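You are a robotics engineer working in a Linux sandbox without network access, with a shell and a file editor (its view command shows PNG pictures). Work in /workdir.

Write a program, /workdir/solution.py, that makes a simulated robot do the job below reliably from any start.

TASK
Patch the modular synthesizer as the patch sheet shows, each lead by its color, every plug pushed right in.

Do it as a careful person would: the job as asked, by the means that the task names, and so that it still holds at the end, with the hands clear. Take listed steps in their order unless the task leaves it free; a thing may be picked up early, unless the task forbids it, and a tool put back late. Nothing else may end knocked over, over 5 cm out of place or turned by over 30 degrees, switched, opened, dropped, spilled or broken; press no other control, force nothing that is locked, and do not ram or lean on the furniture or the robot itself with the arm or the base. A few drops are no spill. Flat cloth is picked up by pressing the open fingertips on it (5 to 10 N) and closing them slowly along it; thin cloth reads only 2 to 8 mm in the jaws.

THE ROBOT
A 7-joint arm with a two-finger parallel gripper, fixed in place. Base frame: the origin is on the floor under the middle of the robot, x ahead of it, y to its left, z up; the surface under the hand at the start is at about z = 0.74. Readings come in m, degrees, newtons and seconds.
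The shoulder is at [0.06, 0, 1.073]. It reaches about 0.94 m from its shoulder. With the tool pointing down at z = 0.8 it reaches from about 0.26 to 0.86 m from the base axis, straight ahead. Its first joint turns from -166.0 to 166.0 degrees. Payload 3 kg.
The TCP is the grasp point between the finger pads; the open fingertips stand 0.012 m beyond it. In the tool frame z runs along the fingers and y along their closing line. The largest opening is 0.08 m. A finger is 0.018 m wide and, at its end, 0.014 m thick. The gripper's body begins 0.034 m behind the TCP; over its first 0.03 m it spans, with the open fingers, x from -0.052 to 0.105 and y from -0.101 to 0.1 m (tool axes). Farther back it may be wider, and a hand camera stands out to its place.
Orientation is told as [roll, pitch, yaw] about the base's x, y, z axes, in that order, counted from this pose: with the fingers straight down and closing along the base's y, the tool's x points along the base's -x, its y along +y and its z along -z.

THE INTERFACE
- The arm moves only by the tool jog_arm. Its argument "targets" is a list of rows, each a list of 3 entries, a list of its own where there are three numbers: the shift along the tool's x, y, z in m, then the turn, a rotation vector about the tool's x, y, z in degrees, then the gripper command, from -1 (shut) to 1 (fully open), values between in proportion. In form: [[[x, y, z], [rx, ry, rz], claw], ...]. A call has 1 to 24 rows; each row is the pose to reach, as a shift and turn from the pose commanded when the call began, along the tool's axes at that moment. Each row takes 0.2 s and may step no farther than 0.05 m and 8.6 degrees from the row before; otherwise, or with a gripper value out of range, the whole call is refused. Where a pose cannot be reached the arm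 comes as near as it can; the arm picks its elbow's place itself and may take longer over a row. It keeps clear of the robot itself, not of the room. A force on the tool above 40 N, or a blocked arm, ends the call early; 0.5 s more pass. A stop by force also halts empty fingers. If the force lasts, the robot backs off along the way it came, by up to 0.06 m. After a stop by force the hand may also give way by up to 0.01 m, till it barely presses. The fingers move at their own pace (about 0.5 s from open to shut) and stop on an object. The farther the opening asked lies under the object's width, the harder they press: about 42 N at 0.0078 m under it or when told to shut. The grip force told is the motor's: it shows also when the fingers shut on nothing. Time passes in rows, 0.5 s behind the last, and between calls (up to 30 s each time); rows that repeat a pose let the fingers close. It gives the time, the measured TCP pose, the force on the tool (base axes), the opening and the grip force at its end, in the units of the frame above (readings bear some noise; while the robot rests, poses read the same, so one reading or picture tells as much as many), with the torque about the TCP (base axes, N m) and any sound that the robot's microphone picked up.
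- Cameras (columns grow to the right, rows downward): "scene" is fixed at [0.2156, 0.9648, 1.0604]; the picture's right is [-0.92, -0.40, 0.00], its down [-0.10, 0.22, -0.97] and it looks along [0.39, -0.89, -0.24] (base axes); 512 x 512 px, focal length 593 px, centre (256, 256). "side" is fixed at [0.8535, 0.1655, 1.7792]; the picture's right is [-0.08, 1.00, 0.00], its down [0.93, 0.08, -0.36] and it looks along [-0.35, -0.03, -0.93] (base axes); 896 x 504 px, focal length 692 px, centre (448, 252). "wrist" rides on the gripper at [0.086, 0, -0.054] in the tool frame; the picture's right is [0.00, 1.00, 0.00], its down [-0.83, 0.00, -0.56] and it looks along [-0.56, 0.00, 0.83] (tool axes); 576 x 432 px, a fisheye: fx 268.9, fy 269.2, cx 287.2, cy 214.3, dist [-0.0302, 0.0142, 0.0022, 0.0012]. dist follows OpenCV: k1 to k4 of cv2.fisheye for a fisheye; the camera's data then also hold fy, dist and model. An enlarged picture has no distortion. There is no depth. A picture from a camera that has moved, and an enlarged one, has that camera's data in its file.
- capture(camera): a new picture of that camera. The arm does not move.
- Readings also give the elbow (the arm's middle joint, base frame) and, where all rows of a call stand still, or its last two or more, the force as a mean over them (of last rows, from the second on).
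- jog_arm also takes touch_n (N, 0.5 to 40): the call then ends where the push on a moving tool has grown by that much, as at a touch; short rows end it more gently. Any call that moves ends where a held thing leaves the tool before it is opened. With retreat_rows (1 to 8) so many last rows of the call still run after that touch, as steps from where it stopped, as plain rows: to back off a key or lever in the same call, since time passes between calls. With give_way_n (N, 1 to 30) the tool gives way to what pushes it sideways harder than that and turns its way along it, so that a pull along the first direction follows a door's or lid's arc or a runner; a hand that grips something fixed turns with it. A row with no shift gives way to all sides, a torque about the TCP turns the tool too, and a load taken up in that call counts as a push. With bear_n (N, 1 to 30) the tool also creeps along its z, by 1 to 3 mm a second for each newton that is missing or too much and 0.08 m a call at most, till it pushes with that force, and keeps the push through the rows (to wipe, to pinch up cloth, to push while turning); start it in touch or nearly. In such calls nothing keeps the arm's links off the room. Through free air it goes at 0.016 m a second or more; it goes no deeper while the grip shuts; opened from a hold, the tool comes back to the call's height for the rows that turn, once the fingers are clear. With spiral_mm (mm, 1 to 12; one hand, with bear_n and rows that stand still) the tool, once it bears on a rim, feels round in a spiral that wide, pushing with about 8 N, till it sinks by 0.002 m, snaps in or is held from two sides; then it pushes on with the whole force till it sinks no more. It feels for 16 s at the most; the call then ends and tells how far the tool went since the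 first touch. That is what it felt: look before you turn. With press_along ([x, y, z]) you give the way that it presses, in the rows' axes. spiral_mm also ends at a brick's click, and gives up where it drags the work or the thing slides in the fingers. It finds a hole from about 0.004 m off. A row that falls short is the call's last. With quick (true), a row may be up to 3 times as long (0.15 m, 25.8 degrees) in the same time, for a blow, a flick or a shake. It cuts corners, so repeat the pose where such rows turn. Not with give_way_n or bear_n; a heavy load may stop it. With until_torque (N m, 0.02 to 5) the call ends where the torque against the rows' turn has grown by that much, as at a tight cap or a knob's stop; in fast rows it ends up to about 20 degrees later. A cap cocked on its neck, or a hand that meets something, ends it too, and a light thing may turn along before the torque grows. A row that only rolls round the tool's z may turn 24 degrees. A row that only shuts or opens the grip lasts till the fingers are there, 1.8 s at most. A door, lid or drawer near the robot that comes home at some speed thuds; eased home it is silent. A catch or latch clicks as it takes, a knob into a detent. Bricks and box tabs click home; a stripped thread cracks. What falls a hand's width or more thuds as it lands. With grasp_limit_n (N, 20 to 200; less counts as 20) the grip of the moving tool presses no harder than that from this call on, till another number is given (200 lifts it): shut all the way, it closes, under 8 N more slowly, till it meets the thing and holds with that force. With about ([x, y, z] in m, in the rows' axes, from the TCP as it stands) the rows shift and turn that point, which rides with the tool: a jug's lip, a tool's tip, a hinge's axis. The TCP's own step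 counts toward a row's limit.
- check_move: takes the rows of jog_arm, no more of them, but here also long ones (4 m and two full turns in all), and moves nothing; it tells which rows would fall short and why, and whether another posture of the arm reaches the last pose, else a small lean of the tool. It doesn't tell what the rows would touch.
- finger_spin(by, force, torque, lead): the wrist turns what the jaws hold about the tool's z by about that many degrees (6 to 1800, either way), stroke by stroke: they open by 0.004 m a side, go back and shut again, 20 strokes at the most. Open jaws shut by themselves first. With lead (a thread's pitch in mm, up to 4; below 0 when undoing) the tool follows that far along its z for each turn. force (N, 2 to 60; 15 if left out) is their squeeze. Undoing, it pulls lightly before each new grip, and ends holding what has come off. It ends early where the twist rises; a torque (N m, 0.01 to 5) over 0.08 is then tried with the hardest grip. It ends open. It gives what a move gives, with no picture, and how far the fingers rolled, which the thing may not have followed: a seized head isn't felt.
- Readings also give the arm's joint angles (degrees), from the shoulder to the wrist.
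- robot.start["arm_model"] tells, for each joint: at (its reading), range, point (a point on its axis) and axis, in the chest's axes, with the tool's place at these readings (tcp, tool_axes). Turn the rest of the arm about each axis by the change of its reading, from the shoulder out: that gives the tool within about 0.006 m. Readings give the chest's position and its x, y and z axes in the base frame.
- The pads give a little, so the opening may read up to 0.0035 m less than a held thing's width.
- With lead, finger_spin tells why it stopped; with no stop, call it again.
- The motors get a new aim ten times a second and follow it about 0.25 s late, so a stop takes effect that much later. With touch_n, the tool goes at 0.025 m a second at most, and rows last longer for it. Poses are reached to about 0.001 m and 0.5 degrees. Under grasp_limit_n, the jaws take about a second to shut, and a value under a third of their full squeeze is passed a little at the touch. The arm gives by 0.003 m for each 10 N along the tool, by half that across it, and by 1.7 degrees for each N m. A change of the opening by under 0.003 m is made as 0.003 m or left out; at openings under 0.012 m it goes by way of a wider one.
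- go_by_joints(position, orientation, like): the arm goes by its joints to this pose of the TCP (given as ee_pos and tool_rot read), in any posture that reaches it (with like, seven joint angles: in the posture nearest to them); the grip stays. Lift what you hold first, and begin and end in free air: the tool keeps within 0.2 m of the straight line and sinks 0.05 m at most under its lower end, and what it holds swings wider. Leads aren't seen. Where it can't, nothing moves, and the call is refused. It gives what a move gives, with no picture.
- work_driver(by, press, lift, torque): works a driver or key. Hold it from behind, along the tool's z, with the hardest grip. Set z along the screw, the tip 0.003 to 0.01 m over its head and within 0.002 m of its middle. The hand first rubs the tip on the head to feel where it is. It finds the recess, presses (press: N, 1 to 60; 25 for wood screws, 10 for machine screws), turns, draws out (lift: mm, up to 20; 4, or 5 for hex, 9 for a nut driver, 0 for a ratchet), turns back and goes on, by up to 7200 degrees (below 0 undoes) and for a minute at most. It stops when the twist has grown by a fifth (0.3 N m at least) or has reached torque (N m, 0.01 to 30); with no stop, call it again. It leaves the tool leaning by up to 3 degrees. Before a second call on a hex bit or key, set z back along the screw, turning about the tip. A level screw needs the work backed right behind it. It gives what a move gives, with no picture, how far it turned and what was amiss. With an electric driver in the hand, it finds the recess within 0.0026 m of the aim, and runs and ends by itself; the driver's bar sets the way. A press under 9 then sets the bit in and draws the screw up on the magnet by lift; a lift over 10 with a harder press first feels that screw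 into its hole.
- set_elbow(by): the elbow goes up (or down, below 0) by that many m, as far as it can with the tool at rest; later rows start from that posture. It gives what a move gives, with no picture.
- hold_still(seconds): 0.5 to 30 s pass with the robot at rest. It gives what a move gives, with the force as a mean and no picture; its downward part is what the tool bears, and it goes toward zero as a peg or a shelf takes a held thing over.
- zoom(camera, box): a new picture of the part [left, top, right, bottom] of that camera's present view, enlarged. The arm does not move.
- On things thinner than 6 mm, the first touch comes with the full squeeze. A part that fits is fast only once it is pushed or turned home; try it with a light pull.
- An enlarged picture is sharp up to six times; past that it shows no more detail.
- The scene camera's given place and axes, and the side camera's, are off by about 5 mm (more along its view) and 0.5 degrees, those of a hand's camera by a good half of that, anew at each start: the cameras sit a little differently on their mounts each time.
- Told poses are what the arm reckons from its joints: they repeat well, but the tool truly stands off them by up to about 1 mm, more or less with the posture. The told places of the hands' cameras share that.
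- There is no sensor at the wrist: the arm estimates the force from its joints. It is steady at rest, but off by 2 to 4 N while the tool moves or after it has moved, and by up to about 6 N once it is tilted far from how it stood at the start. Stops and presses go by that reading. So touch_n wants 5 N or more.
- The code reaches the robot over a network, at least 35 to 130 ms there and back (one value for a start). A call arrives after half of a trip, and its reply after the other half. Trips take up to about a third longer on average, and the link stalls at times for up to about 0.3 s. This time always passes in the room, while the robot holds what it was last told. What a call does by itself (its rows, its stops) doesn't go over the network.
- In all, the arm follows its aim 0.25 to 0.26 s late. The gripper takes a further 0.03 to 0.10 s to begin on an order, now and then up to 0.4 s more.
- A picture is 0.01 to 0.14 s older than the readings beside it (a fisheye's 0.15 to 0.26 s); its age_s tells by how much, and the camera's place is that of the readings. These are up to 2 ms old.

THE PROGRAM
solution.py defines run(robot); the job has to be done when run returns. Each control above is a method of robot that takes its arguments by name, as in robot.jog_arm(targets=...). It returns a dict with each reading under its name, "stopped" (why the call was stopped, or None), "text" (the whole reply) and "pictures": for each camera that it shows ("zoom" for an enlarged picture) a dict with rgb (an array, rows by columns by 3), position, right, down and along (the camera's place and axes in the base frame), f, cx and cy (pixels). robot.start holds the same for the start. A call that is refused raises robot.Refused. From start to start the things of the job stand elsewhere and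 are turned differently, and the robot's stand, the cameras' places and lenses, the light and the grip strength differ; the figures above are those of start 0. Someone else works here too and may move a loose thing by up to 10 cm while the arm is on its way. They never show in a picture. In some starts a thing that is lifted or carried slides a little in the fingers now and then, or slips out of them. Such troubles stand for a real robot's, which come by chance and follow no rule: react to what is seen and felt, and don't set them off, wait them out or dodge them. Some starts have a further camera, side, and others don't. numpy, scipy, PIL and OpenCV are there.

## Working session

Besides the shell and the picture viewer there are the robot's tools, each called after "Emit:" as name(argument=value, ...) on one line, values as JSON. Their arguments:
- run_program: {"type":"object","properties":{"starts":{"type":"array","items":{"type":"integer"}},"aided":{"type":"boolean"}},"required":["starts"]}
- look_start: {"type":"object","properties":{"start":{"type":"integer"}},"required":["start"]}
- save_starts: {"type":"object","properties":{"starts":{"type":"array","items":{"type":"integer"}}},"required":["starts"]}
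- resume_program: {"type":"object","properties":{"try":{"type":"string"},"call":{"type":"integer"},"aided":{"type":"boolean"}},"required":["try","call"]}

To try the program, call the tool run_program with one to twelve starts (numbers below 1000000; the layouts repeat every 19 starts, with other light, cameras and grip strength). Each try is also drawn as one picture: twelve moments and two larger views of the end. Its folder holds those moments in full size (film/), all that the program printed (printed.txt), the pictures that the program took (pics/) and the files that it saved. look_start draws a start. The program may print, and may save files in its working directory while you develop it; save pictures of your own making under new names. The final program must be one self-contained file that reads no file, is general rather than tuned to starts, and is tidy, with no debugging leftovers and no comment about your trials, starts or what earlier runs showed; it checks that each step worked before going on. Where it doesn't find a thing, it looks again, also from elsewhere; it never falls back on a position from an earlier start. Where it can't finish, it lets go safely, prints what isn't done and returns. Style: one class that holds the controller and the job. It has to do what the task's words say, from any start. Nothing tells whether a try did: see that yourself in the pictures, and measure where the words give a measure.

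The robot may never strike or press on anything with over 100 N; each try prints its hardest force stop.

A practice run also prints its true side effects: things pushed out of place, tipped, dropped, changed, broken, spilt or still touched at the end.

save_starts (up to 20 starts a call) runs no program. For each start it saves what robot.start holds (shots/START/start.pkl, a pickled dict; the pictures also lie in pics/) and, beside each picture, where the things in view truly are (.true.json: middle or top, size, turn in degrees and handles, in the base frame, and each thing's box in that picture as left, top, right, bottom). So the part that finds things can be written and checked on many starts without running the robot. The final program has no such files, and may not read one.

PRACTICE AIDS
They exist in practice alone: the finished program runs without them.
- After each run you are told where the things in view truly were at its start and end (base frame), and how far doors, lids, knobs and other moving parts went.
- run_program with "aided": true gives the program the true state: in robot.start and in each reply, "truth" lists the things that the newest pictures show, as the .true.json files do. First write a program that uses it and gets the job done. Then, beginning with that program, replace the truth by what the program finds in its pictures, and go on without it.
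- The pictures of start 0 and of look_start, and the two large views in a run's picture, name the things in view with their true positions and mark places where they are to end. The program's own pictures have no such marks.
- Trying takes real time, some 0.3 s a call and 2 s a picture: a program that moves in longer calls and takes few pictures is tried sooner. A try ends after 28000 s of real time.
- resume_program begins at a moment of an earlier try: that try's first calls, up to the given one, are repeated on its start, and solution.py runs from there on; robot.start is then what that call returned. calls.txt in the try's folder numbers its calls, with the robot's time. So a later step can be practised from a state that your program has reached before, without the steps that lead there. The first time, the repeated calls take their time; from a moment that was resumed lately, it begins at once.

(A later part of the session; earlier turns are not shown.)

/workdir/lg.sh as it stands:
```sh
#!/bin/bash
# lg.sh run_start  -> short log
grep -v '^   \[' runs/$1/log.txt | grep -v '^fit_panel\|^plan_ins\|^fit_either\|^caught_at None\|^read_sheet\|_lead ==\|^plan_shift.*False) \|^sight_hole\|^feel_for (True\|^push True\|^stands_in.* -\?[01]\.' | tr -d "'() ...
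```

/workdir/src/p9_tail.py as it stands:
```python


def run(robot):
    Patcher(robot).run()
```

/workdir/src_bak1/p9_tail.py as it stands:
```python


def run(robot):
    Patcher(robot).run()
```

Emit:
run_program(starts=[5,8,11,12,14,17], aided=true)

```text
start 5: the program ran to its end; ended at 1814 s after 1372 calls; force stops 0; side effects: none; picture: runs/023_start5/film.png
truly, at the start (base frame, m): yellow patch lead middle [0.466, 0.159, 0.743]; yellow patch plug middle [0.371, 0.107, 0.746], turned -51.0 degrees; yellow patch plug middle [0.395, 0.077, 0.746], turned -51.0 degrees; green patch lead middle [0.107, 0.693, 0.744]; green patch plug middle [0.009, 0.646, 0.746], turned -54.0 degrees; green patch plug middle [0.035, 0.614, 0.746], turned -56.0 degrees; red patch lead middle [0.616, 0.215, 0.743]; red patch plug middle [0.53, 0.15, 0.746], turned -43.0 degrees; red patch plug middle [0.558, 0.124, 0.746], turned -43.0 degrees; blue patch lead middle [0.064, 0.6, 0.743]; blue patch plug middle [-0.016, 0.527, 0.746], turned -37.0 degrees; blue patch plug middle [0.013, 0.503, 0.746], turned -37.0 degrees; purple patch lead middle [0.662, 0.156, 0.743]; purple patch plug middle [0.585, 0.081, 0.746], turned -36.0 degrees; purple patch plug middle [0.615, 0.059, 0.746], turned -36.0 degrees; modular synthesizer middle [0.279, 0.42, 0.77], turned -33.0 degrees
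truly, at the end (base frame, m): yellow patch lead middle [0.202, 0.532, 0.807]; yellow patch plug middle [0.135, 0.512, 0.798], turned -30.0 degrees; yellow patch plug middle [0.199, 0.471, 0.799], turned 52.0 degrees; green patch lead middle [0.227, 0.472, 0.835]; green patch plug middle [0.145, 0.458, 0.798], turned -167.0 degrees; green patch plug middle [0.241, 0.396, 0.798], turned -32.0 degrees; red patch lead middle [0.309, 0.471, 0.839]; red patch plug middle [0.231, 0.45, 0.798], turned -31.0 degrees; red patch plug middle [0.326, 0.389, 0.798], turned 42.0 degrees; blue patch lead middle [0.395, 0.413, 0.827]; blue patch plug middle [0.358, 0.368, 0.798], turned -18.0 degrees; blue patch plug middle [0.39, 0.347, 0.798], turned 102.0 degrees; purple patch lead middle [0.342, 0.388, 0.872]; purple patch plug middle [0.369, 0.314, 0.798], turned 72.0 degrees; purple patch plug middle [0.273, 0.376, 0.798], turned 89.0 degrees; modular synthesizer middle [0.279, 0.42, 0.77], turned -33.0 degrees
green lead: something was under the fingers
green lead: something was under the fingers
green lead: the fingers did not get it
green lead: the fingers did not get it
purple lead: the arm could not follow the way
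any lead: no place to look from
green lead: something was under the fingers
green lead: the plug did not find its jack
green lead: no way was found to take the plug
All leads are patched.

start 8: the program ran to its end; ended at 1095 s after 777 calls; force stops 0; side effects: none; picture: runs/023_start8/film.png
truly, at the start (base frame, m): yellow patch lead middle [0.455, 0.323, 0.743]; yellow patch plug middle [0.386, 0.241, 0.746], turned -30.0 degrees; yellow patch plug middle [0.418, 0.222, 0.746], turned -30.0 degrees; green patch lead middle [0.021, 0.753, 0.743]; green patch plug middle [-0.034, 0.66, 0.746], turned -21.0 degrees; green patch plug middle [0.002, 0.646, 0.746], turned -21.0 degrees; red patch lead middle [0.542, 0.142, 0.743]; red patch plug middle [0.445, 0.095, 0.746], turned -54.0 degrees; red patch plug middle [0.467, 0.064, 0.746], turned -54.0 degrees; blue patch lead middle [0.091, 0.626, 0.743]; blue patch plug middle [0.042, 0.529, 0.746], turned -17.0 degrees; blue patch plug middle [0.079, 0.518, 0.746], turned -17.0 degrees; purple patch lead middle [0.723, 0.143, 0.743]; purple patch plug middle [0.617, 0.123, 0.746], turned -69.0 degrees; purple patch plug middle [0.63, 0.088, 0.746], turned -69.0 degrees; modular synthesizer middle [0.376, 0.479, 0.77], turned -42.0 degrees
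truly, at the end (base frame, m): yellow patch lead middle [0.305, 0.585, 0.861]; yellow patch plug middle [0.266, 0.558, 0.798], turned 7.0 degrees; yellow patch plug middle [0.323, 0.509, 0.798], turned -43.0 degrees; green patch lead middle [0.355, 0.505, 0.85]; green patch plug middle [0.268, 0.503, 0.8], turned -140.0 degrees; green patch plug middle [0.354, 0.429, 0.798], turned -41.0 degrees; red patch lead middle [0.42, 0.499, 0.83]; red patch plug middle [0.352, 0.484, 0.798], turned -29.0 degrees; red patch plug middle [0.438, 0.409, 0.798], turned 44.0 degrees; blue patch lead middle [0.514, 0.419, 0.823]; blue patch plug middle [0.467, 0.384, 0.799], turned -39.0 degrees; blue patch plug middle [0.495, 0.359, 0.798], turned 93.0 degrees; purple patch lead middle [0.458, 0.416, 0.855]; purple patch plug middle [0.383, 0.404, 0.798], turned -30.0 degrees; purple patch plug middle [0.469, 0.329, 0.798], turned 15.0 degrees; modular synthesizer middle [0.395, 0.446, 0.77], turned -41.0 degrees
All leads are patched.

start 11: the program ran to its end; ended at 1821 s after 1247 calls; force stops 0; side effects: none; picture: runs/023_start11/film.png
truly, at the start (base frame, m): yellow patch lead middle [0.674, 0.4, 0.743]; yellow patch plug middle [0.61, 0.313, 0.746], turned -27.0 degrees; yellow patch plug middle [0.644, 0.296, 0.746], turned -27.0 degrees; green patch lead middle [0.282, 0.741, 0.743]; green patch plug middle [0.174, 0.741, 0.746], turned -80.0 degrees; green patch plug middle [0.181, 0.703, 0.746], turned -80.0 degrees; red patch lead middle [0.664, 0.225, 0.743]; red patch plug middle [0.556, 0.215, 0.746], turned -75.0 degrees; red patch plug middle [0.566, 0.179, 0.746], turned -75.0 degrees; blue patch lead middle [0.325,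 0.633, 0.743]; blue patch plug middle [0.229, 0.582, 0.746], turned -52.0 degrees; blue patch plug middle [0.253, 0.552, 0.746], turned -52.0 degrees; purple patch lead middle [0.71, 0.133, 0.743]; purple patch plug middle [0.602, 0.128, 0.746], turned -77.0 degrees; purple patch plug middle [0.61, 0.091, 0.746], turned -77.0 degrees
truly, at the end (base frame, m): yellow patch lead middle [0.327, 0.705, 0.839]; yellow patch plug middle [0.259, 0.686, 0.802], turned -62.0 degrees; yellow patch plug middle [0.313, 0.632, 0.798], turned 36.0 degrees; green patch lead middle [0.31, 0.635, 0.868]; green patch plug middle [0.339, 0.551, 0.798], turned 0.0 degrees; green patch plug middle [0.258, 0.63, 0.798], turned -51.0 degrees; red patch lead middle [0.418, 0.613, 0.842]; red patch plug middle [0.34, 0.606, 0.798], turned -44.0 degrees; red patch plug middle [0.422, 0.526, 0.798], turned 32.0 degrees; blue patch lead middle [0.507, 0.499, 0.851]; blue patch plug middle [0.476, 0.473, 0.798], turned -56.0 degrees; blue patch plug middle [0.449, 0.5, 0.798], turned -76.0 degrees; purple patch lead middle [0.441, 0.533, 0.857]; purple patch plug middle [0.367, 0.524, 0.798], turned -43.0 degrees; purple patch plug middle [0.448, 0.445, 0.799], turned 38.0 degrees; modular synthesizer middle [0.381, 0.566, 0.77], turned -44.0 degrees
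yellow lead: its plug was not seen to be right in SEQUENCER PITCH
yellow lead: its plug was not seen to be right in SEQUENCER PITCH
green lead: its plug was not seen to be right in SEQUENCER GATE
yellow lead: its plug was not seen to be right in SEQUENCER PITCH
Not done: yellow plug in SEQUENCER PITCH

start 12: the program ran to its end; ended at 5500 s after 4424 calls; force stops 0; side effects: synth blue lead a on the floor; synth blue lead b on the floor; picture: runs/023_start12/film.png
truly, at the start (base frame, m): yellow patch lead middle [0.692, 0.234, 0.743]; yellow patch plug middle [0.59, 0.201, 0.746], turned -62.0 degrees; yellow patch plug middle [0.607, 0.167, 0.746], turned -62.0 degrees; green patch lead middle [0.159, 0.773, 0.743]; green patch plug middle [0.108, 0.678, 0.746], turned -18.0 degrees; green patch plug middle [0.144, 0.666, 0.746], turned -18.0 degrees; red patch lead middle [0.768, 0.196, 0.743]; red patch plug middle [0.669, 0.152, 0.746], turned -55.0 degrees; red patch plug middle [0.692, 0.121, 0.746], turned -56.0 degrees; blue patch lead middle [0.251, 0.508, 0.743]; blue patch plug middle [0.183, 0.424, 0.746], turned -29.0 degrees; blue patch plug middle [0.216, 0.405, 0.746], turned -29.0 degrees; purple patch lead middle [0.687, 0.102, 0.743]; purple patch plug middle [0.604, 0.033, 0.746], turned -40.0 degrees; purple patch plug middle [0.633, 0.009, 0.746], turned -40.0 degrees
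truly, at the end (base frame, m): yellow patch lead middle [0.26, 0.443, 0.791]; yellow patch plug middle [0.173, 0.332, 0.719], turned -39.0 degrees; yellow patch plug middle [0.352, 0.43, 0.798], turned -25.0 degrees; green patch lead middle [0.309, 0.368, 0.796]; green patch plug middle [0.245, 0.26, 0.711], turned -38.0 degrees; green patch plug middle [0.384, 0.35, 0.798], turned -38.0 degrees; red patch lead middle [0.464, 0.416, 0.851]; red patch plug middle [0.381, 0.405, 0.798], turned -76.0 degrees; red patch plug middle [0.468, 0.332, 0.798], turned -40.0 degrees; blue patch lead middle [0.072, 0.33, 0.009]; blue patch plug middle [0.041, 0.244, 0.006], turned 46.0 degrees; blue patch plug middle [0.077, 0.462, 0.009], turned -36.0 degrees; purple patch lead middle [0.498, 0.333, 0.855]; purple patch plug middle [0.414, 0.326, 0.798], turned -88.0 degrees; purple patch plug middle [0.501, 0.253, 0.798], turned -40.0 degrees; modular synthesizer middle [0.425, 0.369, 0.77], turned -40.0 degrees
blue lead: the plug did not find its jack
blue lead: no loose plug was found
blue lead: no loose plug was found
blue lead: no loose plug was found
yellow lead: no loose plug was found
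yellow lead: the plug was no longer where it had been
yellow lead: the fingers did not get it
yellow lead: no loose plug was found
yellow lead: no loose plug was found
yellow lead: the fingers did not get it
blue lead: no loose plug was found
blue lead: no loose plug was found
blue lead: no loose plug was found
blue lead: no loose plug was found
yellow lead: no loose plug was found
yellow lead: no loose plug was found
yellow lead: the fingers did not get it
yellow lead: no loose plug was found
yellow lead: no loose plug was found
yellow lead: the fingers did not get it
blue lead: no loose plug was found
blue lead: no loose plug was found
blue lead: no loose plug was found
blue lead: no loose plug was found
yellow lead: no loose plug was found
yellow lead: no loose plug was found
yellow lead: the fingers did not get it
yellow lead: no loose plug was found
yellow lead: no loose plug was found
yellow lead: the fingers did not get it
green lead: no loose plug was found
green lead: no loose plug was found
green lead: no loose plug was found
green lead: no loose plug was found
green lead: no loose plug was found
green lead: no loose plug was found
green lead: no loose plug was found
green lead: no loose plug was found
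green lead: no loose plug was found
green lead: no loose plug was found
green lead: no loose plug was found
green lead: no loose plug was found
Not done: yellow plug in SEQUENCER PITCH, green plug in SEQUENCER GATE, blue plug in FILTER OUT, blue plug in AMPLIFIER IN

start 14: the program ran to its end; ended at 3376 s after 3112 calls; force stops 0; side effects: synth red lead a on the floor; synth red lead b on the floor; picture: runs/023_start14/film.png
truly, at the start (base frame, m): yellow patch lead middle [0.586, 0.302, 0.743]; yellow patch plug middle [0.483, 0.269, 0.746], turned -63.0 degrees; yellow patch plug middle [0.501, 0.236, 0.746], turned -63.0 degrees; green patch lead middle [-0.011, 0.712, 0.743]; green patch plug middle [-0.084, 0.633, 0.746], turned -33.0 degrees; green patch plug middle [-0.052, 0.612, 0.746], turned -33.0 degrees; red patch lead middle [0.405, 0.208, 0.743]; red patch plug middle [0.33, 0.13, 0.746], turned -34.0 degrees; red patch plug middle [0.361, 0.109, 0.746], turned -34.0 degrees; blue patch lead middle [0.069, 0.523, 0.743]; blue patch plug middle [0.06, 0.469, 0.746], turned -68.0 degrees; blue patch plug middle [0.074, 0.434, 0.746], turned -68.0 degrees; purple patch lead middle [0.573, 0.113, 0.743]; purple patch plug middle [0.47, 0.08, 0.746], turned -62.0 degrees; purple patch plug middle [0.488, 0.046, 0.746], turned -62.0 degrees; modular synthesizer middle [0.274, 0.422, 0.77], turned -45.0 degrees
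truly, at the end (base frame, m): yellow patch lead middle [0.227, 0.557, 0.841]; yellow patch plug middle [0.154, 0.543, 0.798], turned -133.0 degrees; yellow patch plug middle [0.208, 0.489, 0.798], turned -35.0 degrees; green patch lead middle [0.228, 0.494, 0.857]; green patch plug middle [0.152, 0.488, 0.798], turned -34.0 degrees; green patch plug middle [0.233, 0.407, 0.798], turned 31.0 degrees; red patch lead middle [0.184, 0.22, 0.003]; red patch plug middle [0.187, 0.33, 0.006], turned -171.0 degrees; red patch plug middle [0.162, 0.319, 0.007], turned 166.0 degrees; blue patch lead middle [0.27, 0.278, 0.775]; blue patch plug middle [0.208, 0.181, 0.701], turned -100.0 degrees; blue patch plug middle [0.368, 0.327, 0.798], turned -41.0 degrees; purple patch lead middle [0.311, 0.375, 0.813]; purple patch plug middle [0.26, 0.381, 0.798], turned -44.0 degrees; purple patch plug middle [0.239, 0.282, 0.755], turned 23.0 degrees; modular synthesizer middle [0.274, 0.422, 0.77], turned -45.0 degrees
blue lead: no loose plug was found
blue lead: no loose plug was found
blue lead: no loose plug was found
blue lead: no loose plug was found
red lead: no loose plug was found
red lead: no loose plug was found
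red lead: no loose plug was found
red lead: no loose plug was found
blue lead: no loose plug was found
blue lead: no loose plug was found
blue lead: no loose plug was found
blue lead: no loose plug was found
red lead: no loose plug was found
red lead: no loose plug was found
red lead: no loose plug was found
red lead: no loose plug was found
blue lead: no loose plug was found
blue lead: no loose plug was found
blue lead: no loose plug was found
blue lead: no loose plug was found
red lead: no loose plug was found
red lead: no loose plug was found
red lead: no loose plug was found
red lead: no loose plug was found
green lead: something was under the fingers
green lead: something was under the fingers
purple lead: no place to look from
purple lead: no place to look from
purple lead: no place to look from
purple lead: no place to look from
purple lead: no place to look from
purple lead: no place to look from
any lead: no place to look from
blue lead: no place to look from
purple lead: no place to look from
purple lead: no place to look from
purple lead: no place to look from
purple lead: no place to look from
purple lead: no place to look from
purple lead: no place to look from
any lead: no place to look from
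blue lead: no place to look from
yellow lead: no place to look from
yellow lead: no place to look from
green lead: no place to look from
green lead: no place to look from
purple lead: no place to look from
purple lead: no place to look from
purple lead: no place to look from
purple lead: no place to look from
purple lead: no place to look from
purple lead: no place to look from
purple lead: no place to look from
any lead: no place to look from
blue lead: no place to look from
yellow lead: no place to look from
yellow lead: no place to look from
green lead: no place to look from
green lead: no place to look from
purple lead: no place to look from
any lead: no place to look from
Not done: yellow plug in SEQUENCER PITCH, yellow plug in OSCILLATOR PITCH, green plug in SEQUENCER GATE, green plug in ENVELOPE GATE, red plug in OSCILLATOR RAMP, red plug in FILTER IN, purple plug in ENVELOPE OUT, purple plug in AMPLIFIER LEVEL, blue plug in FILTER OUT, blue plug in AMPLIFIER IN

start 17: the program ran to its end; ended at 5453 s after 4218 calls; force stops 0; side effects: none; picture: runs/023_start17/film.png
truly, at the start (base frame, m): yellow patch lead middle [0.631, 0.44, 0.743]; yellow patch plug middle [0.583, 0.343, 0.746], turned -16.0 degrees; yellow patch plug middle [0.62, 0.333, 0.746], turned -16.0 degrees; green patch lead middle [0.225, 0.797, 0.743]; green patch plug middle [0.117, 0.802, 0.746], turned -83.0 degrees; green patch plug middle [0.122, 0.764, 0.746], turned -83.0 degrees; red patch lead middle [0.609, 0.293, 0.743]; red patch plug middle [0.518, 0.231, 0.746], turned -28.0 degrees; red patch plug middle [0.551, 0.214, 0.746], turned -28.0 degrees; blue patch lead middle [0.251, 0.624, 0.743]; blue patch plug middle [0.165, 0.559, 0.746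], turned -43.0 degrees; blue patch plug middle [0.192, 0.533, 0.746], turned -43.0 degrees; purple patch lead middle [0.787, 0.319, 0.743]; purple patch plug middle [0.699, 0.256, 0.746], turned -44.0 degrees; purple patch plug middle [0.727, 0.229, 0.746], turned -44.0 degrees; modular synthesizer middle [0.414, 0.563, 0.77], turned -39.0 degrees
truly, at the end (base frame, m): yellow patch lead middle [0.181, 0.52, 0.774]; yellow patch plug middle [0.253, 0.571, 0.798], turned -30.0 degrees; yellow patch plug middle [0.14, 0.431, 0.647], turned -177.0 degrees; green patch lead middle [0.277, 0.566, 0.837]; green patch plug middle [0.305, 0.503, 0.798], turned 108.0 degrees; green patch plug middle [0.201, 0.551, 0.798], turned -26.0 degrees; red patch lead middle [0.306, 0.461, 0.786]; red patch plug middle [0.287, 0.555, 0.798], turned -32.0 degrees; red patch plug middle [0.22, 0.353, 0.713], turned -23.0 degrees; blue patch lead middle [0.455, 0.424, 0.825]; blue patch plug middle [0.409, 0.401, 0.746], turned 97.0 degrees; blue patch plug middle [0.459, 0.475, 0.798], turned 65.0 degrees; purple patch lead middle [0.42, 0.517, 0.845]; purple patch plug middle [0.339, 0.487, 0.8], turned -24.0 degrees; purple patch plug middle [0.443, 0.439, 0.798], turned -24.0 degrees; modular synthesizer middle [0.339, 0.531, 0.77], turned -25.0 degrees
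blue lead: no way was found to take a plug
blue lead: no way was found to take a plug
blue lead: no way was found to take a plug
blue lead: no way was found to take a plug
yellow lead: no loose plug was found
yellow lead: no loose plug was found
yellow lead: the fingers did not get it
yellow lead: no loose plug was found
yellow lead: no loose plug was found
yellow lead: the fingers did not get it
red lead: no loose plug was found
red lead: no loose plug was found
red lead: no loose plug was found
red lead: no loose plug was found
blue lead: no way was found to take a plug
blue lead: no way was found to take a plug
blue lead: no way was found to take the plug
blue lead: no way was found to take the plug
yellow lead: no loose plug was found
yellow lead: no loose plug was found
yellow lead: the fingers did not get it
yellow lead: no loose plug was found
yellow lead: no loose plug was found
yellow lead: the fingers did not get it
red lead: no loose plug was found
red lead: no loose plug was found
red lead: no loose plug was found
red lead: no loose plug was found
blue lead: no way was found to take the plug
blue lead: no way was found to take the plug
blue lead: no way was found to take the plug
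blue lead: no way was found to take the plug
yellow lead: no loose plug was found
yellow lead: no loose plug was found
yellow lead: the fingers did not get it
yellow lead: no loose plug was found
yellow lead: no loose plug was found
yellow lead: the fingers did not get it
red lead: no loose plug was found
red lead: no loose plug was found
red lead: no loose plug was found
red lead: no loose plug was found
Not done: yellow plug in SEQUENCER PITCH, red plug in FILTER IN, blue plug in FILTER OUT
```

```bash
cd /workdir; for r in 8 11 12 17; do echo "== $r"; ./lg.sh 023_start$r 125 | grep -v '^sight_tip\|^find_case' | head -19; done
```

```text
== 8
find_plugs yellow [[-159 -201 -41] hd11 tl1 cr0.00 [-167 -164 -41] hd11 tl0 cr0.00] 
caught_at [-0.076 -0.165 -0.041] 0.181 
move_case [-1.0 -1.0] 
find_plugs yellow [[-159 -156 -40] hd8 tl0 cr0.00 [-165 -119 -41] hd9 tl0 cr0.00] 
caught_at [-0.076 -0.125 -0.041] 0.184 
plan_shift [-159 -156 -40] hd8 tl0 -> [-247 -352 -41] hd0 tl0 [-0.12 -0.16 0.07] True 
take yellow [0 0 8] [-159 -156 -41] hd9 tl0 
find_plugs yellow [[-235 -360 -39] hd24 tl8 cr0.00 [-155 -105 -41] hd-57 tl1 cr0.00] 
take yellow [0 30 24] [-236 -360 -39] hd24 tl9 
find_plugs yellow [[-115 94 -35] hd53 tl21 cr0.00] 
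plan_shift [-115 94 -35] hd53 tl21 -> [-200 96 -41] hd0 tl0 False True 
take yellow [0 -1 53] [-115 94 -35] hd53 tl22 
find_plugs yellow [[-196 98 -35] hd36 tl18 cr0.00] 
take yellow [0 20 36] [-196 98 -35] hd36 tl19 
find_plugs blue [[-148 288 -41] hd25 tl1 cr0.00 [-164 323 -41] hd24 tl1 cr0.00] 
take blue [0 44 24] [-164 323 -41] hd24 tl0 
find_plugs blue [[-126 -185 -31] hd24 tl28 cr0.00] 
take blue [0 10 24] [-126 -185 -31] hd24 tl28 
find_plugs red [[-226 -270 -41] hd-14 tl0 cr0.00 [-234 -307 -41] hd-13 tl0 cr0.00] 
== 11
find_plugs blue [[-171 141 -40] hd1 tl0 cr0.00 [-171 179 -40] hd1 tl0 cr0.00] 
caught_at [-0.076 0.162 -0.041] 0.17 
move_case [1.0 1.0] 
find_plugs blue [[-174 105 -40] hd8 tl0 cr0.00 [-172 147 -40] hd15 tl0 cr0.00] 
caught_at [-0.076 0.145 -0.041] 0.161 
move_case [1.0 1.0] 
find_plugs blue [[-172 70 -40] hd21 tl0 cr0.00 [-170 116 -40] hd27 tl1 cr0.00] 
caught_at [-0.076 0.133 -0.041] 0.152 
plan_shift [-172 70 -40] hd21 tl0 -> [-279 144 -41] hd0 tl0 [-0.18 0.06 0.07] True 
take blue [0 0 21] [-172 69 -41] hd21 tl0 
find_plugs blue [[-179 156 -40] hd5 tl0 cr0.00 [-214 214 -39] hd16 tl3 cr0.00] 
caught_at [-0.076 0.16 -0.041] 0.075 
move_case [1.0 1.0] 
find_plugs blue [[-185 119 -40] hd7 tl0 cr0.00 [-228 176 -39] hd16 tl3 cr0.00] 
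caught_at [-0.076 0.128 -0.041] 0.069 
plan_shift [-185 119 -40] hd7 tl0 -> [-201 122 -41] hd0 tl0 [-0.08 0.01 0.04] True 
take blue [0 0 7] [-185 119 -41] hd7 tl0 
find_plugs blue [[-189 108 -39] hd81 tl-5 cr0.00] 
take blue [0 49 81] [-189 109 -39] hd84 tl-5 
== 12
find_plugs blue [[-165 113 -41] hd23 tl0 cr0.00 [-180 148 -41] hd23 tl0 cr0.00] 
caught_at [-0.076 0.167 -0.041] 0.152 
move_case [1.0 -1.0] 
find_plugs blue [[-164 152 -40] hd21 tl1 cr0.00 [-178 188 -41] hd21 tl0 cr0.00] 
take blue [0 44 21] [-178 188 -41] hd21 tl0 
put_aside  
begin_lead TROUBLE the plug did not find its jack
find_plugs TROUBLE no loose plug was found
begin_lead TROUBLE no loose plug was found
cable_piece None 
stir  
find_plugs TROUBLE no loose plug was found
begin_lead TROUBLE no loose plug was found
find_plugs TROUBLE no loose plug was found
begin_lead TROUBLE no loose plug was found
cable_piece None 
stir  
find_plugs yellow [[-17 -236 -40] hd-22 tl1 cr0.00 [-32 -271 -40] hd-22 tl1 cr0.00] 
plan_shift [-32 -271 -40] hd-22 tl1 -> [-148 -307 -41] hd0 tl0 False True 
== 17
find_plugs blue [[-155 191 -41] hd-4 tl1 cr0.00 [-158 153 -40] hd-4 tl0 cr0.00] 
caught_at [-0.076 0.166 -0.041] 0.199 
move_case [1.0 1.0] 
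find_plugs blue [[-158 161 -41] hd8 tl0 cr0.00 [-162 119 -41] hd-1 tl0 cr0.00] 
caught_at [-0.076 0.146 -0.041] 0.191 
move_case [1.0 1.0] 
find_plugs blue [[-163 139 -41] hd9 tl0 cr0.00 [-163 97 -41] hd2 tl1 cr0.00] 
caught_at [-0.076 0.123 -0.041] 0.185 
plan_shift [-163 139 -41] hd9 tl0 -> [-199 146 -41] hd0 tl0 [-0.2 -0.02 0.07] True 
take blue [0 0 9] [-163 139 -41] hd9 tl0 
find_plugs blue [[-112 143 -40] hd-16 tl-6 cr0.20 [-165 65 -40] hd14 tl0 cr0.00] 
caught_at [-0.076 0.139 -0.041] 0.186 
move_case [1.0 1.0] 
find_plugs blue [[-118 118 -40] hd-14 tl-3 cr0.11 [-165 36 -40] hd14 tl1 cr0.00] 
caught_at [-0.076 0.112 -0.041] 0.188 
plan_shift [-118 118 -40] hd-14 tl-3 -> [-62 331 -41] hd-0 tl0 [-0.18 0.09 0.06] True 
take blue [0 17 166] [-118 112 -41] hd-6 tl0 
find_plugs blue [[-12 338 -41] hd-18 tl0 cr0.15] 
plan_shift [-12 338 -41] hd-18 tl0 -> [-67 313 -41] hd0 tl0 False True 
```

```bash
cd /workdir; ls; ls src; wc -l src/*.py; cat mk.sh lg.sh
```

```text
__pycache__
ba.py
ba0.pkl
base.py
e1.py
e2.py
e3.py
e4.py
e5.py
e6.py
e7.py
ed.py
fnd.py
kin.py
kin_body.py
lay.py
lg.sh
lg2.sh
lk.py
main.py
mk.sh
montage.py
off.py
pf.sh
pics
runs
shots
solution.py
src
src_bak1
start0
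synths.pkl
t1.py
t10.py
t11.py
t12.py
t13.py
t14.py
t15.py
t16.py
t17.py
t18.out
t18.py
t19.py
t19b.py
t2.py
t20.py
t21.py
t3.py
t4.py
t5.py
t6.py
t7.py
t8.py
t9.py
view
dev.py
p0_head.py
p1_arm.py
p2_cam.py
p3_synth.py
p4_plug.py
p5_hand.py
p6_insert.py
p7_job.py
p9_tail.py
x0.py
x1.py
x2.py
x3.py
x4.py
x5.py
   73 src/dev.py
  180 src/p0_head.py
  184 src/p1_arm.py
   86 src/p2_cam.py
  236 src/p3_synth.py
  207 src/p4_plug.py
  181 src/p5_hand.py
  164 src/p6_insert.py
  159 src/p7_job.py
    4 src/p9_tail.py
    1 src/x0.py
   14 src/x1.py
   11 src/x2.py
   31 src/x3.py
   14 src/x4.py
   12 src/x5.py
 1557 total
#!/bin/bash
# mk.sh            -> clean solution;  mk.sh x.py -> solution with dev harness and x.py
cd /workdir/src
cat p[0-8]_*.py | sed -e :a -e '/^\n*$/{$d;N;ba' -e '}' > ../main.py; cat p9_tail.py >> ../main.py
if [ $# -gt 0 ]; then cat ../main.py dev.py "$@" > ../solution.py; else cp ../main.py ../solution.py; fi
python3 -m py_compile ../solution.py
#!/bin/bash
# lg.sh run_start  -> short log
grep -v '^   \[' runs/$1/log.txt | grep -v '^fit_panel\|^plan_ins\|^fit_either\|^caught_at None\|^read_sheet\|_lead ==\|^plan_shift.*False) \|^sight_hole\|^feel_for (True\|^push True\|^stands_in.* -\?[01]\.' | tr -d "'(),"  | sed 's/ err\[[^]]*\] T[-0-9]*//g' | cut -c1-${2:-150}
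```

```bash
cd /workdir; cat src/p0_head.py src/p1_arm.py
```

```text
"""Patches a modular synthesizer as its patch sheet shows.

Lengths are in metres and angles in radians. The panel frame has its origin in the middle of the
front panel, u toward the back of the case, v to its left and h up. A plug's pose is the middle
of its barrel's front face and the unit axis from there to the tail.
"""
import collections
import contextlib
import itertools

import cv2
import numpy as np
from scipy import ndimage
from scipy.optimize import least_squares, minimize
from scipy.spatial.transform import Rotation


class Patcher:
    """The controller and the job."""

    UP = np.array([0.0, 0.0, 1.0])
    TOOL_DOWN = np.diag([-1.0, 1.0, -1.0])
    TABLE_Z = 0.74

    CASE_HALF = np.array([0.074, 0.205])
    CASE_HEIGHT = 0.047
    FRONT_FOOT = (-0.055, 0.17)
    CHEEK = 0.1975
    MODULE_WIDTH = 0.076
    JACKS = {
        "SEQUENCER PITCH": (0.0, 0.171), "SEQUENCER CLOCK": (-0.04, 0.171),
        "SEQUENCER GATE": (-0.04, 0.133), "OSCILLATOR PITCH": (0.0, 0.095),
        "OSCILLATOR RAMP": (0.0, 0.057), "OSCILLATOR PULSE": (-0.04, 0.057),
        "ENVELOPE GATE": (-0.04, 0.019), "ENVELOPE OUT": (-0.04, -0.019),
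        "FILTER IN": (0.0, -0.057), "FILTER CUTOFF": (-0.04, -0.057),
        "FILTER OUT": (0.0, -0.095), "AMPLIFIER IN": (0.0, -0.133),
        "AMPLIFIER LEVEL": (-0.04, -0.133), "AMPLIFIER OUT": (-0.04, -0.171),
    }

    HUES = {"red": 2, "yellow": 46, "green": 129, "blue": 224, "purple": 269}

    DIAGRAM_SCALE = 1.05
    DIAGRAM_HEIGHT = 0.13
    SHEET_LEAN = np.radians(30)
    SHEET_BOX = ((-0.2, -0.215, -0.1), (0.105, 0.215, 0.0))

    # A plug's outline as (distance behind the barrel's front face, radius).
    PROFILE = np.array([(s, 6.0) for s in (1.5, 3, 4.5, 6, 10, 14, 18, 21, 23)]
                       + [(25, 5.55), (26, 5.1), (27, 4.65), (29.5, 3.43), (31.5, 3.21), (33.5, 2.99),
                          (35.5, 2.77)]) / 1000
    BARREL = 0.006
    PIN = 0.014
    TAIL = 0.037
    LEAD = 0.41     # a lead's length without its pins
    HOLD = 0.017    # how far behind the front face the pads take the barrel
    OVER = 0.065    # how high over a grasp the hand takes its last look
    HANG = 0.345    # how high a plug has to be held for the rest of its lead to hang free
    GAP = 0.023     # the opening with which the fingers pass a plug

    # Points on the hull of the hand and wrist, without the fingers, in the tool frame.
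    HAND = np.array(
        [(x, y, z) for x, z in ((-0.02, -0.034), (0.0, -0.034), (0.02, -0.034), (-0.024, -0.06), (0.024, -0.06),
                                (-0.03, -0.09), (0.03, -0.09)) for y in np.linspace(-0.1, 0.1, 26)]
        + [(x, y, z) for x, z in ((-0.052, -0.043), (-0.052, -0.066), (-0.052, -0.09), (0.05, -0.065),
                                  (0.074, -0.062), (0.098, -0.046), (0.111, -0.066))
           for y in (-0.017, 0.0, 0.017)]
        + [(r * np.cos(a), r * np.sin(a), z) for r, z in ((0.044, -0.107), (0.055, -0.15), (0.06, -0.21))
           for a in np.arange(8) * np.pi / 4])
    MAST = np.array([-0.16, 0.17])

    class Trouble(Exception):
        """A step that did not work."""

    class Snag(Trouble):
        """A lead that is held fast."""

    def __init__(self, robot):
        self.robot = robot
        self.state = robot.start
        self.opening = robot.start["opening"]
        self.lens = robot.start["pictures"]["wrist"]
        self.mount = np.zeros(6)    # error of the wrist camera's place and axes, in its own axes
        self.white = np.ones(3)     # the colour of grey things in the wrist camera
        self.case = None            # x, y, z and heading of the panel frame
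        self.sheet = None           # origin and axes of the diagram on the sheet
        self.edge = None            # outward normal and offset of the table's front edge
        self.seated = {}            # jack name -> colour of the plug in it
        self.sure = set()           # the jacks whose plugs have been seen to be right in
        self.last_seen = {}         # colour -> where its loose plugs lay
        self.overview = None        # the last wide picture of loose plugs
        self.pulls = collections.Counter()      # colour -> how often its lead was pulled from under the case
        self.snags = collections.Counter()      # colour -> how often its lead did not come along
        self.barred = []            # postures that the arm could not get to
        self.trail = []             # the poses and postures through which the held plug has come

        model = robot.start["arm_model"]
        chest = np.array(robot.start["chest axes"]).T
        origin = np.array(robot.start["chest position"])
        self.joint_zero = np.radians(model["at"])
        self.joint_range = np.radians(model["range"])
        self.joint_points = np.array(model["point"]) @ chest.T + origin
        self.joint_axes = self.unit(np.array(model["axis"]) @ chest.T)
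        self.tool_zero = (chest @ model["tcp"] + origin, chest @ np.array(model["tool_axes"]).T)
        self.random = np.random.default_rng(0)
        self.seeds = self.random.uniform(*self.joint_range.T, (200, 7))
        self.seeds[:, 1:3] = self.seeds[:, 1:3] * 0.5 + (0.5, 0)

    # ------------------------------------------------------------------ geometry

    @staticmethod
    def unit(vectors):
        return vectors / np.maximum(np.linalg.norm(vectors, axis=-1, keepdims=True), 1e-12)

    @staticmethod
    def level(heading):
        """The level unit vector with that heading."""
        return np.array([np.cos(heading), np.sin(heading), 0.0])

    @classmethod
    def attitude(cls, heading, pitch=0.0, roll=0.0):
        """Tool axes; a positive pitch leans the wrist toward the heading, away from the camera."""
        return Rotation.from_euler("xyz", [roll, pitch, heading]).as_matrix() @ cls.TOOL_DOWN

    @staticmethod
    def between(first, last, step, turn):
        """Evenly spaced poses after the first one, up to the last."""
        shift = last[0] - first[0]
        spin = Rotation.from_matrix(first[1].T @ last[1]).as_rotvec()
        count = int(np.ceil(max(np.linalg.norm(shift) / step, np.linalg.norm(spin) / turn, 1e-6)))
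        return [(first[0] + shift * k / count, first[1] @ Rotation.from_rotvec(spin * k / count).as_matrix())
                for k in range(1, count + 1)]

    def panel_axes(self, case=None):
        heading = (self.case if case is None else case)[3]
        return np.array([self.level(heading), self.level(heading + np.pi / 2), self.UP])

    def from_panel(self, u, v, h=0.0, case=None):
        case = self.case if case is None else case
        return case[:3] + np.stack(np.broadcast_arrays(u, v, h), -1) @ self.panel_axes(case)

    def to_panel(self, points):
        return (points - self.case[:3]) @ self.panel_axes().T

    @staticmethod
    def box_distance(points, low, high):
        outside = np.maximum(np.subtract(low, points), np.subtract(points, high))
        return np.linalg.norm(np.maximum(outside, 0), axis=-1) + np.minimum(outside.max(-1), 0)

    def case_distance(self, points):
        """Level distance of points from the case."""
        return self.box_distance(self.to_panel(points)[..., :2], -self.CASE_HALF, self.CASE_HALF)

    def clearance(self, points, loops=False):
        """Distance of points from the case, its knobs, the seated plugs and the sheet.

        With loops, the room that the patched leads take up counts too.
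        """
        if self.case is None:
            return points[..., 2] - (self.TABLE_Z + 0.2)
        local = self.to_panel(points)
        boxes = [((*-self.CASE_HALF, -1), (*self.CASE_HALF, 0.003)), ((0.025, -0.19, -1), (0.045, 0.19, 0.014))]
        for u, v in map(self.JACKS.get, self.seated):
            boxes.append(((u, v - 0.01, -1), (0.15, v + 0.01, 0.08)) if loops else
                         ((u - 0.005, v - 0.005, -1), (u + 0.005, v + 0.005, 0.04)))
        gaps = [self.box_distance(local, *box) for box in boxes]
        if self.sheet is None:
            gaps.append(self.box_distance(local, (0.15, -0.4, -1), (1, 0.4, 0.25)))
        else:
            gaps.append(self.box_distance((points - self.sheet[0]) @ self.sheet[1].T, *self.SHEET_BOX))
        return np.min(gaps, axis=0)

    def hand_clearance(self, position, axes, loops=False):
        """Least distance of the hand from the things; the fingertips alone may be at a top."""
        fingers = [(x, side * (self.GAP / 2 + width), z) for x in (-0.009, 0.009) for side in (-1, 1)
                   for width, z in ((0.0, 0.012), (0.014, 0.012), (0.019, -0.015))]
        points = np.asarray(position)[..., None, :] + np.r_[self.HAND, fingers] @ np.swapaxes(axes, -1, -2)
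        points[..., len(self.HAND):, 2] += 0.005
        over_table = points[..., 2].min(-1) - self.TABLE_Z
        return np.minimum(self.clearance(points, loops).min(-1), over_table)

    # ------------------------------------------------------------------ arm postures

    def forward(self, joints):
        """Tool position and axes, and each joint's point and axis, for rows of joint angles."""
        turn = np.tile(np.eye(3), (len(joints), 1, 1))
        shift = np.zeros((len(joints), 3))
        points, axes = [], []
        for point, axis, angle in zip(self.joint_points, self.joint_axes, (joints - self.joint_zero).T):
            points.append(turn @ point + shift)
            axes.append(turn @ axis)
            skew = np.cross(np.eye(3), axis)
            angle = angle[:, None, None]
            turn = turn @ (np.eye(3) + np.sin(angle) * skew + (1 - np.cos(angle)) * (skew @ skew))
            shift = points[-1] - turn @ point
        return turn @ self.tool_zero[0] + shift, turn @ self.tool_zero[1], np.stack(points, 1), np.stack(axes, 1)

    def tool_pose(self, joints):
        position, axes, _, _ = self.forward(joints[None])
        return position[0], axes[0]

    def joint_room(self, joints):
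        return np.minimum(joints - self.joint_range[:, 0], self.joint_range[:, 1] - joints)

    def inverse(self, joints, pose, rounds):
        """Postures near the given ones that reach a pose, and how far each is from its limits."""
        for _ in range(rounds):
            position, axes, points, lines = self.forward(joints)
            spin = Rotation.from_matrix(pose[1] @ axes.transpose(0, 2, 1)).as_rotvec()
            error = np.c_[pose[0] - position, 0.3 * spin]
            if np.abs(error).max() < 1e-4:
                break
            jacobian = np.concatenate([np.cross(lines, position[:, None] - points), 0.3 * lines], 2)
            weighted = jacobian * np.clip(self.joint_room(joints) / 0.6, 0.05, 1)[..., None]
            gram = jacobian.transpose(0, 2, 1) @ weighted + 5e-5 * np.eye(6)
            step = (weighted @ np.linalg.solve(gram, error[..., None]))[..., 0]
            step /= np.maximum(1, np.abs(step).max(1, keepdims=True) / 0.5)
            joints = np.clip(joints + step, *self.joint_range.T)
        reached = np.linalg.norm(error, axis=1) < 0.002
        return joints, np.where(reached, np.minimum(self.joint_room(joints).min(1), self.arm_room(joints)), -1)

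    def arm_room(self, joints):
        """How well the arm keeps off its own mast and column and off the table; 0 is too near."""
        position, _, points, _ = self.forward(joints)
        shoulder, elbow, wrist, flange = (points[:, k] for k in (0, 3, 4, 6))
        links = np.stack([(shoulder + elbow) / 2, elbow, 0.7 * elbow + 0.3 * wrist, 0.3 * elbow + 0.7 * wrist], 1)
        hand = np.stack([wrist, flange, position], 1)
        mast = np.linalg.norm(np.concatenate([links, hand], 1)[..., :2] - self.MAST, axis=2).min(1)
        column = np.linalg.norm(hand[..., :2] - shoulder[:, None, :2], axis=2).min(1)
        return 6 * np.min([mast - 0.12, column - 0.15, elbow[:, 2] - 0.97, wrist[:, 2] - self.TABLE_Z - 0.11], 0)

    def plan(self, poses, from_here=False):
        """Joint angles for a run of poses, and their least room; None where the arm cannot do it."""
        joints = self.joints[None] if from_here else np.r_[[self.joints], self.seeds]
        course, room, last = [], np.inf, self.pose if from_here else None
        for pose in poses:
            for part in self.between(last, pose, 0.06, 0.3) if last else [pose]:
                joints, free = self.inverse(joints, part, 8 if last else 30)
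                room = np.minimum(room, free)
                keep = room > 0.03
                for barred in self.barred:
                    keep &= np.abs(joints - barred).max(1) > 0.3
                if not keep.any():
                    return None, 0.0
                joints, room, course = joints[keep], room[keep], [rows[keep] for rows in course]
            course.append(joints)
            last = pose
        twist = np.maximum(np.abs(course)[..., 2].max(0) - 1.2, 0)
        change = np.linalg.norm(course[0] - self.joints, axis=1)
        best = np.argmax(np.minimum(room, 0.35) - 0.04 * change - 0.4 * twist)
        return [rows[best] for rows in course], room[best]

    # ------------------------------------------------------------------ moving

    @property
    def joints(self):
        return np.radians(self.state["joint angles"])

    @property
    def pose(self):
        turn = Rotation.from_euler("xyz", self.state["tool_rot"], degrees=True).as_matrix()
        return np.array(self.state["ee_pos"]), turn @ self.TOOL_DOWN

    def follow(self, poses, **options):
        """Moves through poses that lie near one another; tells whether the move ran to its end."""
        position, axes = self.pose
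        claw = float(np.clip(self.opening / 0.04 - 1, -1, 1))
        rows = [[((p - position) @ axes).tolist(), Rotation.from_matrix(axes.T @ r).as_rotvec(True).tolist(), claw]
                for p, r in poses]
        self.state = self.robot.jog_arm(targets=rows, **options)
        return not self.state["stopped"]

    def jog(self, position=None, axes=None, step=0.03, rest=0, **options):
        """Moves in a straight line; tells whether the move ran to its end."""
        here = self.pose
        goal = (here[0] if position is None else position, here[1] if axes is None else axes)
        poses = self.between(here, goal, step, 0.13) + [goal] * rest
        if not self.follow(poses[:24], **options):
            return False
        return len(poses) <= 24 or self.jog(*goal, step=step, rest=min(rest, 2), **options)

    def set_opening(self, opening):
        self.opening = opening
        self.jog(rest=2)

    def swing(self, pose, joints):
        """One move by joints."""
        angles = Rotation.from_matrix(pose[1] @ self.TOOL_DOWN).as_euler("xyz", degrees=True)
        self.state = self.robot.go_by_joints(position=pose[0].tolist(), orientation=angles.tolist(),
                                             like=np.degrees(joints).tolist())
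        if self.state["stopped"] or np.linalg.norm(self.pose[0] - pose[0]) > 0.01:
            raise self.Trouble(f"a move fell short: {self.state['stopped']}")

    def way_is_clear(self, postures):
        """Whether moves by joints through these postures keep off the things and the robot."""
        way = np.concatenate([np.linspace(a, b, 2 + int(15 * np.abs(b - a).max()))
                              for a, b in zip(postures, postures[1:])])
        position, axes, points, _ = self.forward(way)
        from_ends = np.linalg.norm(position[:, None, :2] - position[[0, -1], :2], axis=2)

        def keeps(room, enough, growth):
            """Less than enough room will do only near an end of the way that has as little."""
            at_ends = np.minimum(0.7 * room[[0, -1]], room[[0, -1]] - 0.01)
            return np.all(room > np.minimum((at_ends + growth * from_ends).min(1), enough))

        return bool(keeps(self.arm_room(way) + 0.1, 0, 0) and keeps(position[:, 2] - self.TABLE_Z, 0.1, 0.3)
                    and points[:, 4:, 2].max() < 1.42 and self.clearance(points[:, 4:]).min() > 0.06
                    and keeps(self.hand_clearance(position, axes, loops=True), 0.05, 0.3))

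    def raised(self, joints, height):
        """The posture that has the tool above its place, at that height over the table if it can."""
        position, axes = self.tool_pose(joints)
        if position[2] > self.TABLE_Z + height - 0.01:
            return joints
        return self.inverse(joints[None], (np.r_[position[:2], self.TABLE_Z + height], axes), 15)[0][0]

    def ways_to(self, joints, plain):
        """Runs of postures from the present one to another: plain ones if wanted, then random detours."""
        bearing = np.arctan2(*(self.pose[0] + self.tool_pose(joints)[0])[1::-1])
        home = np.array([bearing, -0.1, 0, 2.3, 0, 0.95, (self.joints[6] + joints[6]) / 2])
        limits = (self.joint_range + (0.15, -0.15)).T
        detours = [[np.clip(home + self.random.normal(0, spread, 7), *limits)] for spread in np.linspace(0, 0.7, 30)]
        for via, parts, height in itertools.product([[]] * plain + detours, (1, 3), (0.0, 0.18, 0.26, 0.34)):
            corners = [self.joints, *via, joints]
            stops = [stop for pair in zip(corners, corners[1:]) for stop in np.linspace(*pair, parts + 1)[:-1]]
            yield [self.joints, *(self.raised(stop, height) for stop in stops + [joints]), joints]

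    def travel(self, pose, joints):
        """Takes the empty hand to a pose and posture, over the things that are in the way."""
        for plain in (True, False, False):
            stops = next(filter(self.way_is_clear, self.ways_to(joints, plain)), None)
            if not stops:
                break
            with contextlib.suppress(self.robot.Refused):
                for first, last in zip(stops, stops[1:]):
                    parts = int(np.ceil(np.abs(last - first).max() / 1.3 - 0.01))
                    for part in np.linspace(first, last, parts + 1)[1:]:
                        self.swing(pose if np.allclose(part, joints) else self.tool_pose(part), part)
                return
        self.barred.append(joints)
        raise self.Trouble("there was no clear way for the arm")

    def glide(self, pose, joints):
        """One short move by joints or, where that is refused, in a straight line."""
        try:
            self.swing(pose, joints)
        except self.robot.Refused:
            if not self.jog(*pose) or np.linalg.norm(self.pose[0] - pose[0]) > 0.01:
                raise self.Trouble("the arm could not follow the way") from None

    def carry(self, poses, course, limit=None):
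        """Takes the held plug through planned poses; with a limit, slowly and no farther than that pull."""
        for pose, joints in zip(poses, course):
            self.trail.append((self.pose, self.joints))
            if limit:
                self.jog(*pose, touch_n=limit)
            if limit and "force" in (self.state["stopped"] or ""):
                raise self.Snag("the lead did not come along")
            if np.linalg.norm(self.pose[0] - pose[0]) > 0.005 or np.abs(self.joints - joints).max() > 0.1:
                self.glide(pose, joints)
            if self.state["opening"] < 0.001:
                raise self.Trouble("the lead slipped out of the fingers")
            if np.linalg.norm(self.state["wrist_force"]) > 18:
                raise self.Snag("the lead caught on something")
```

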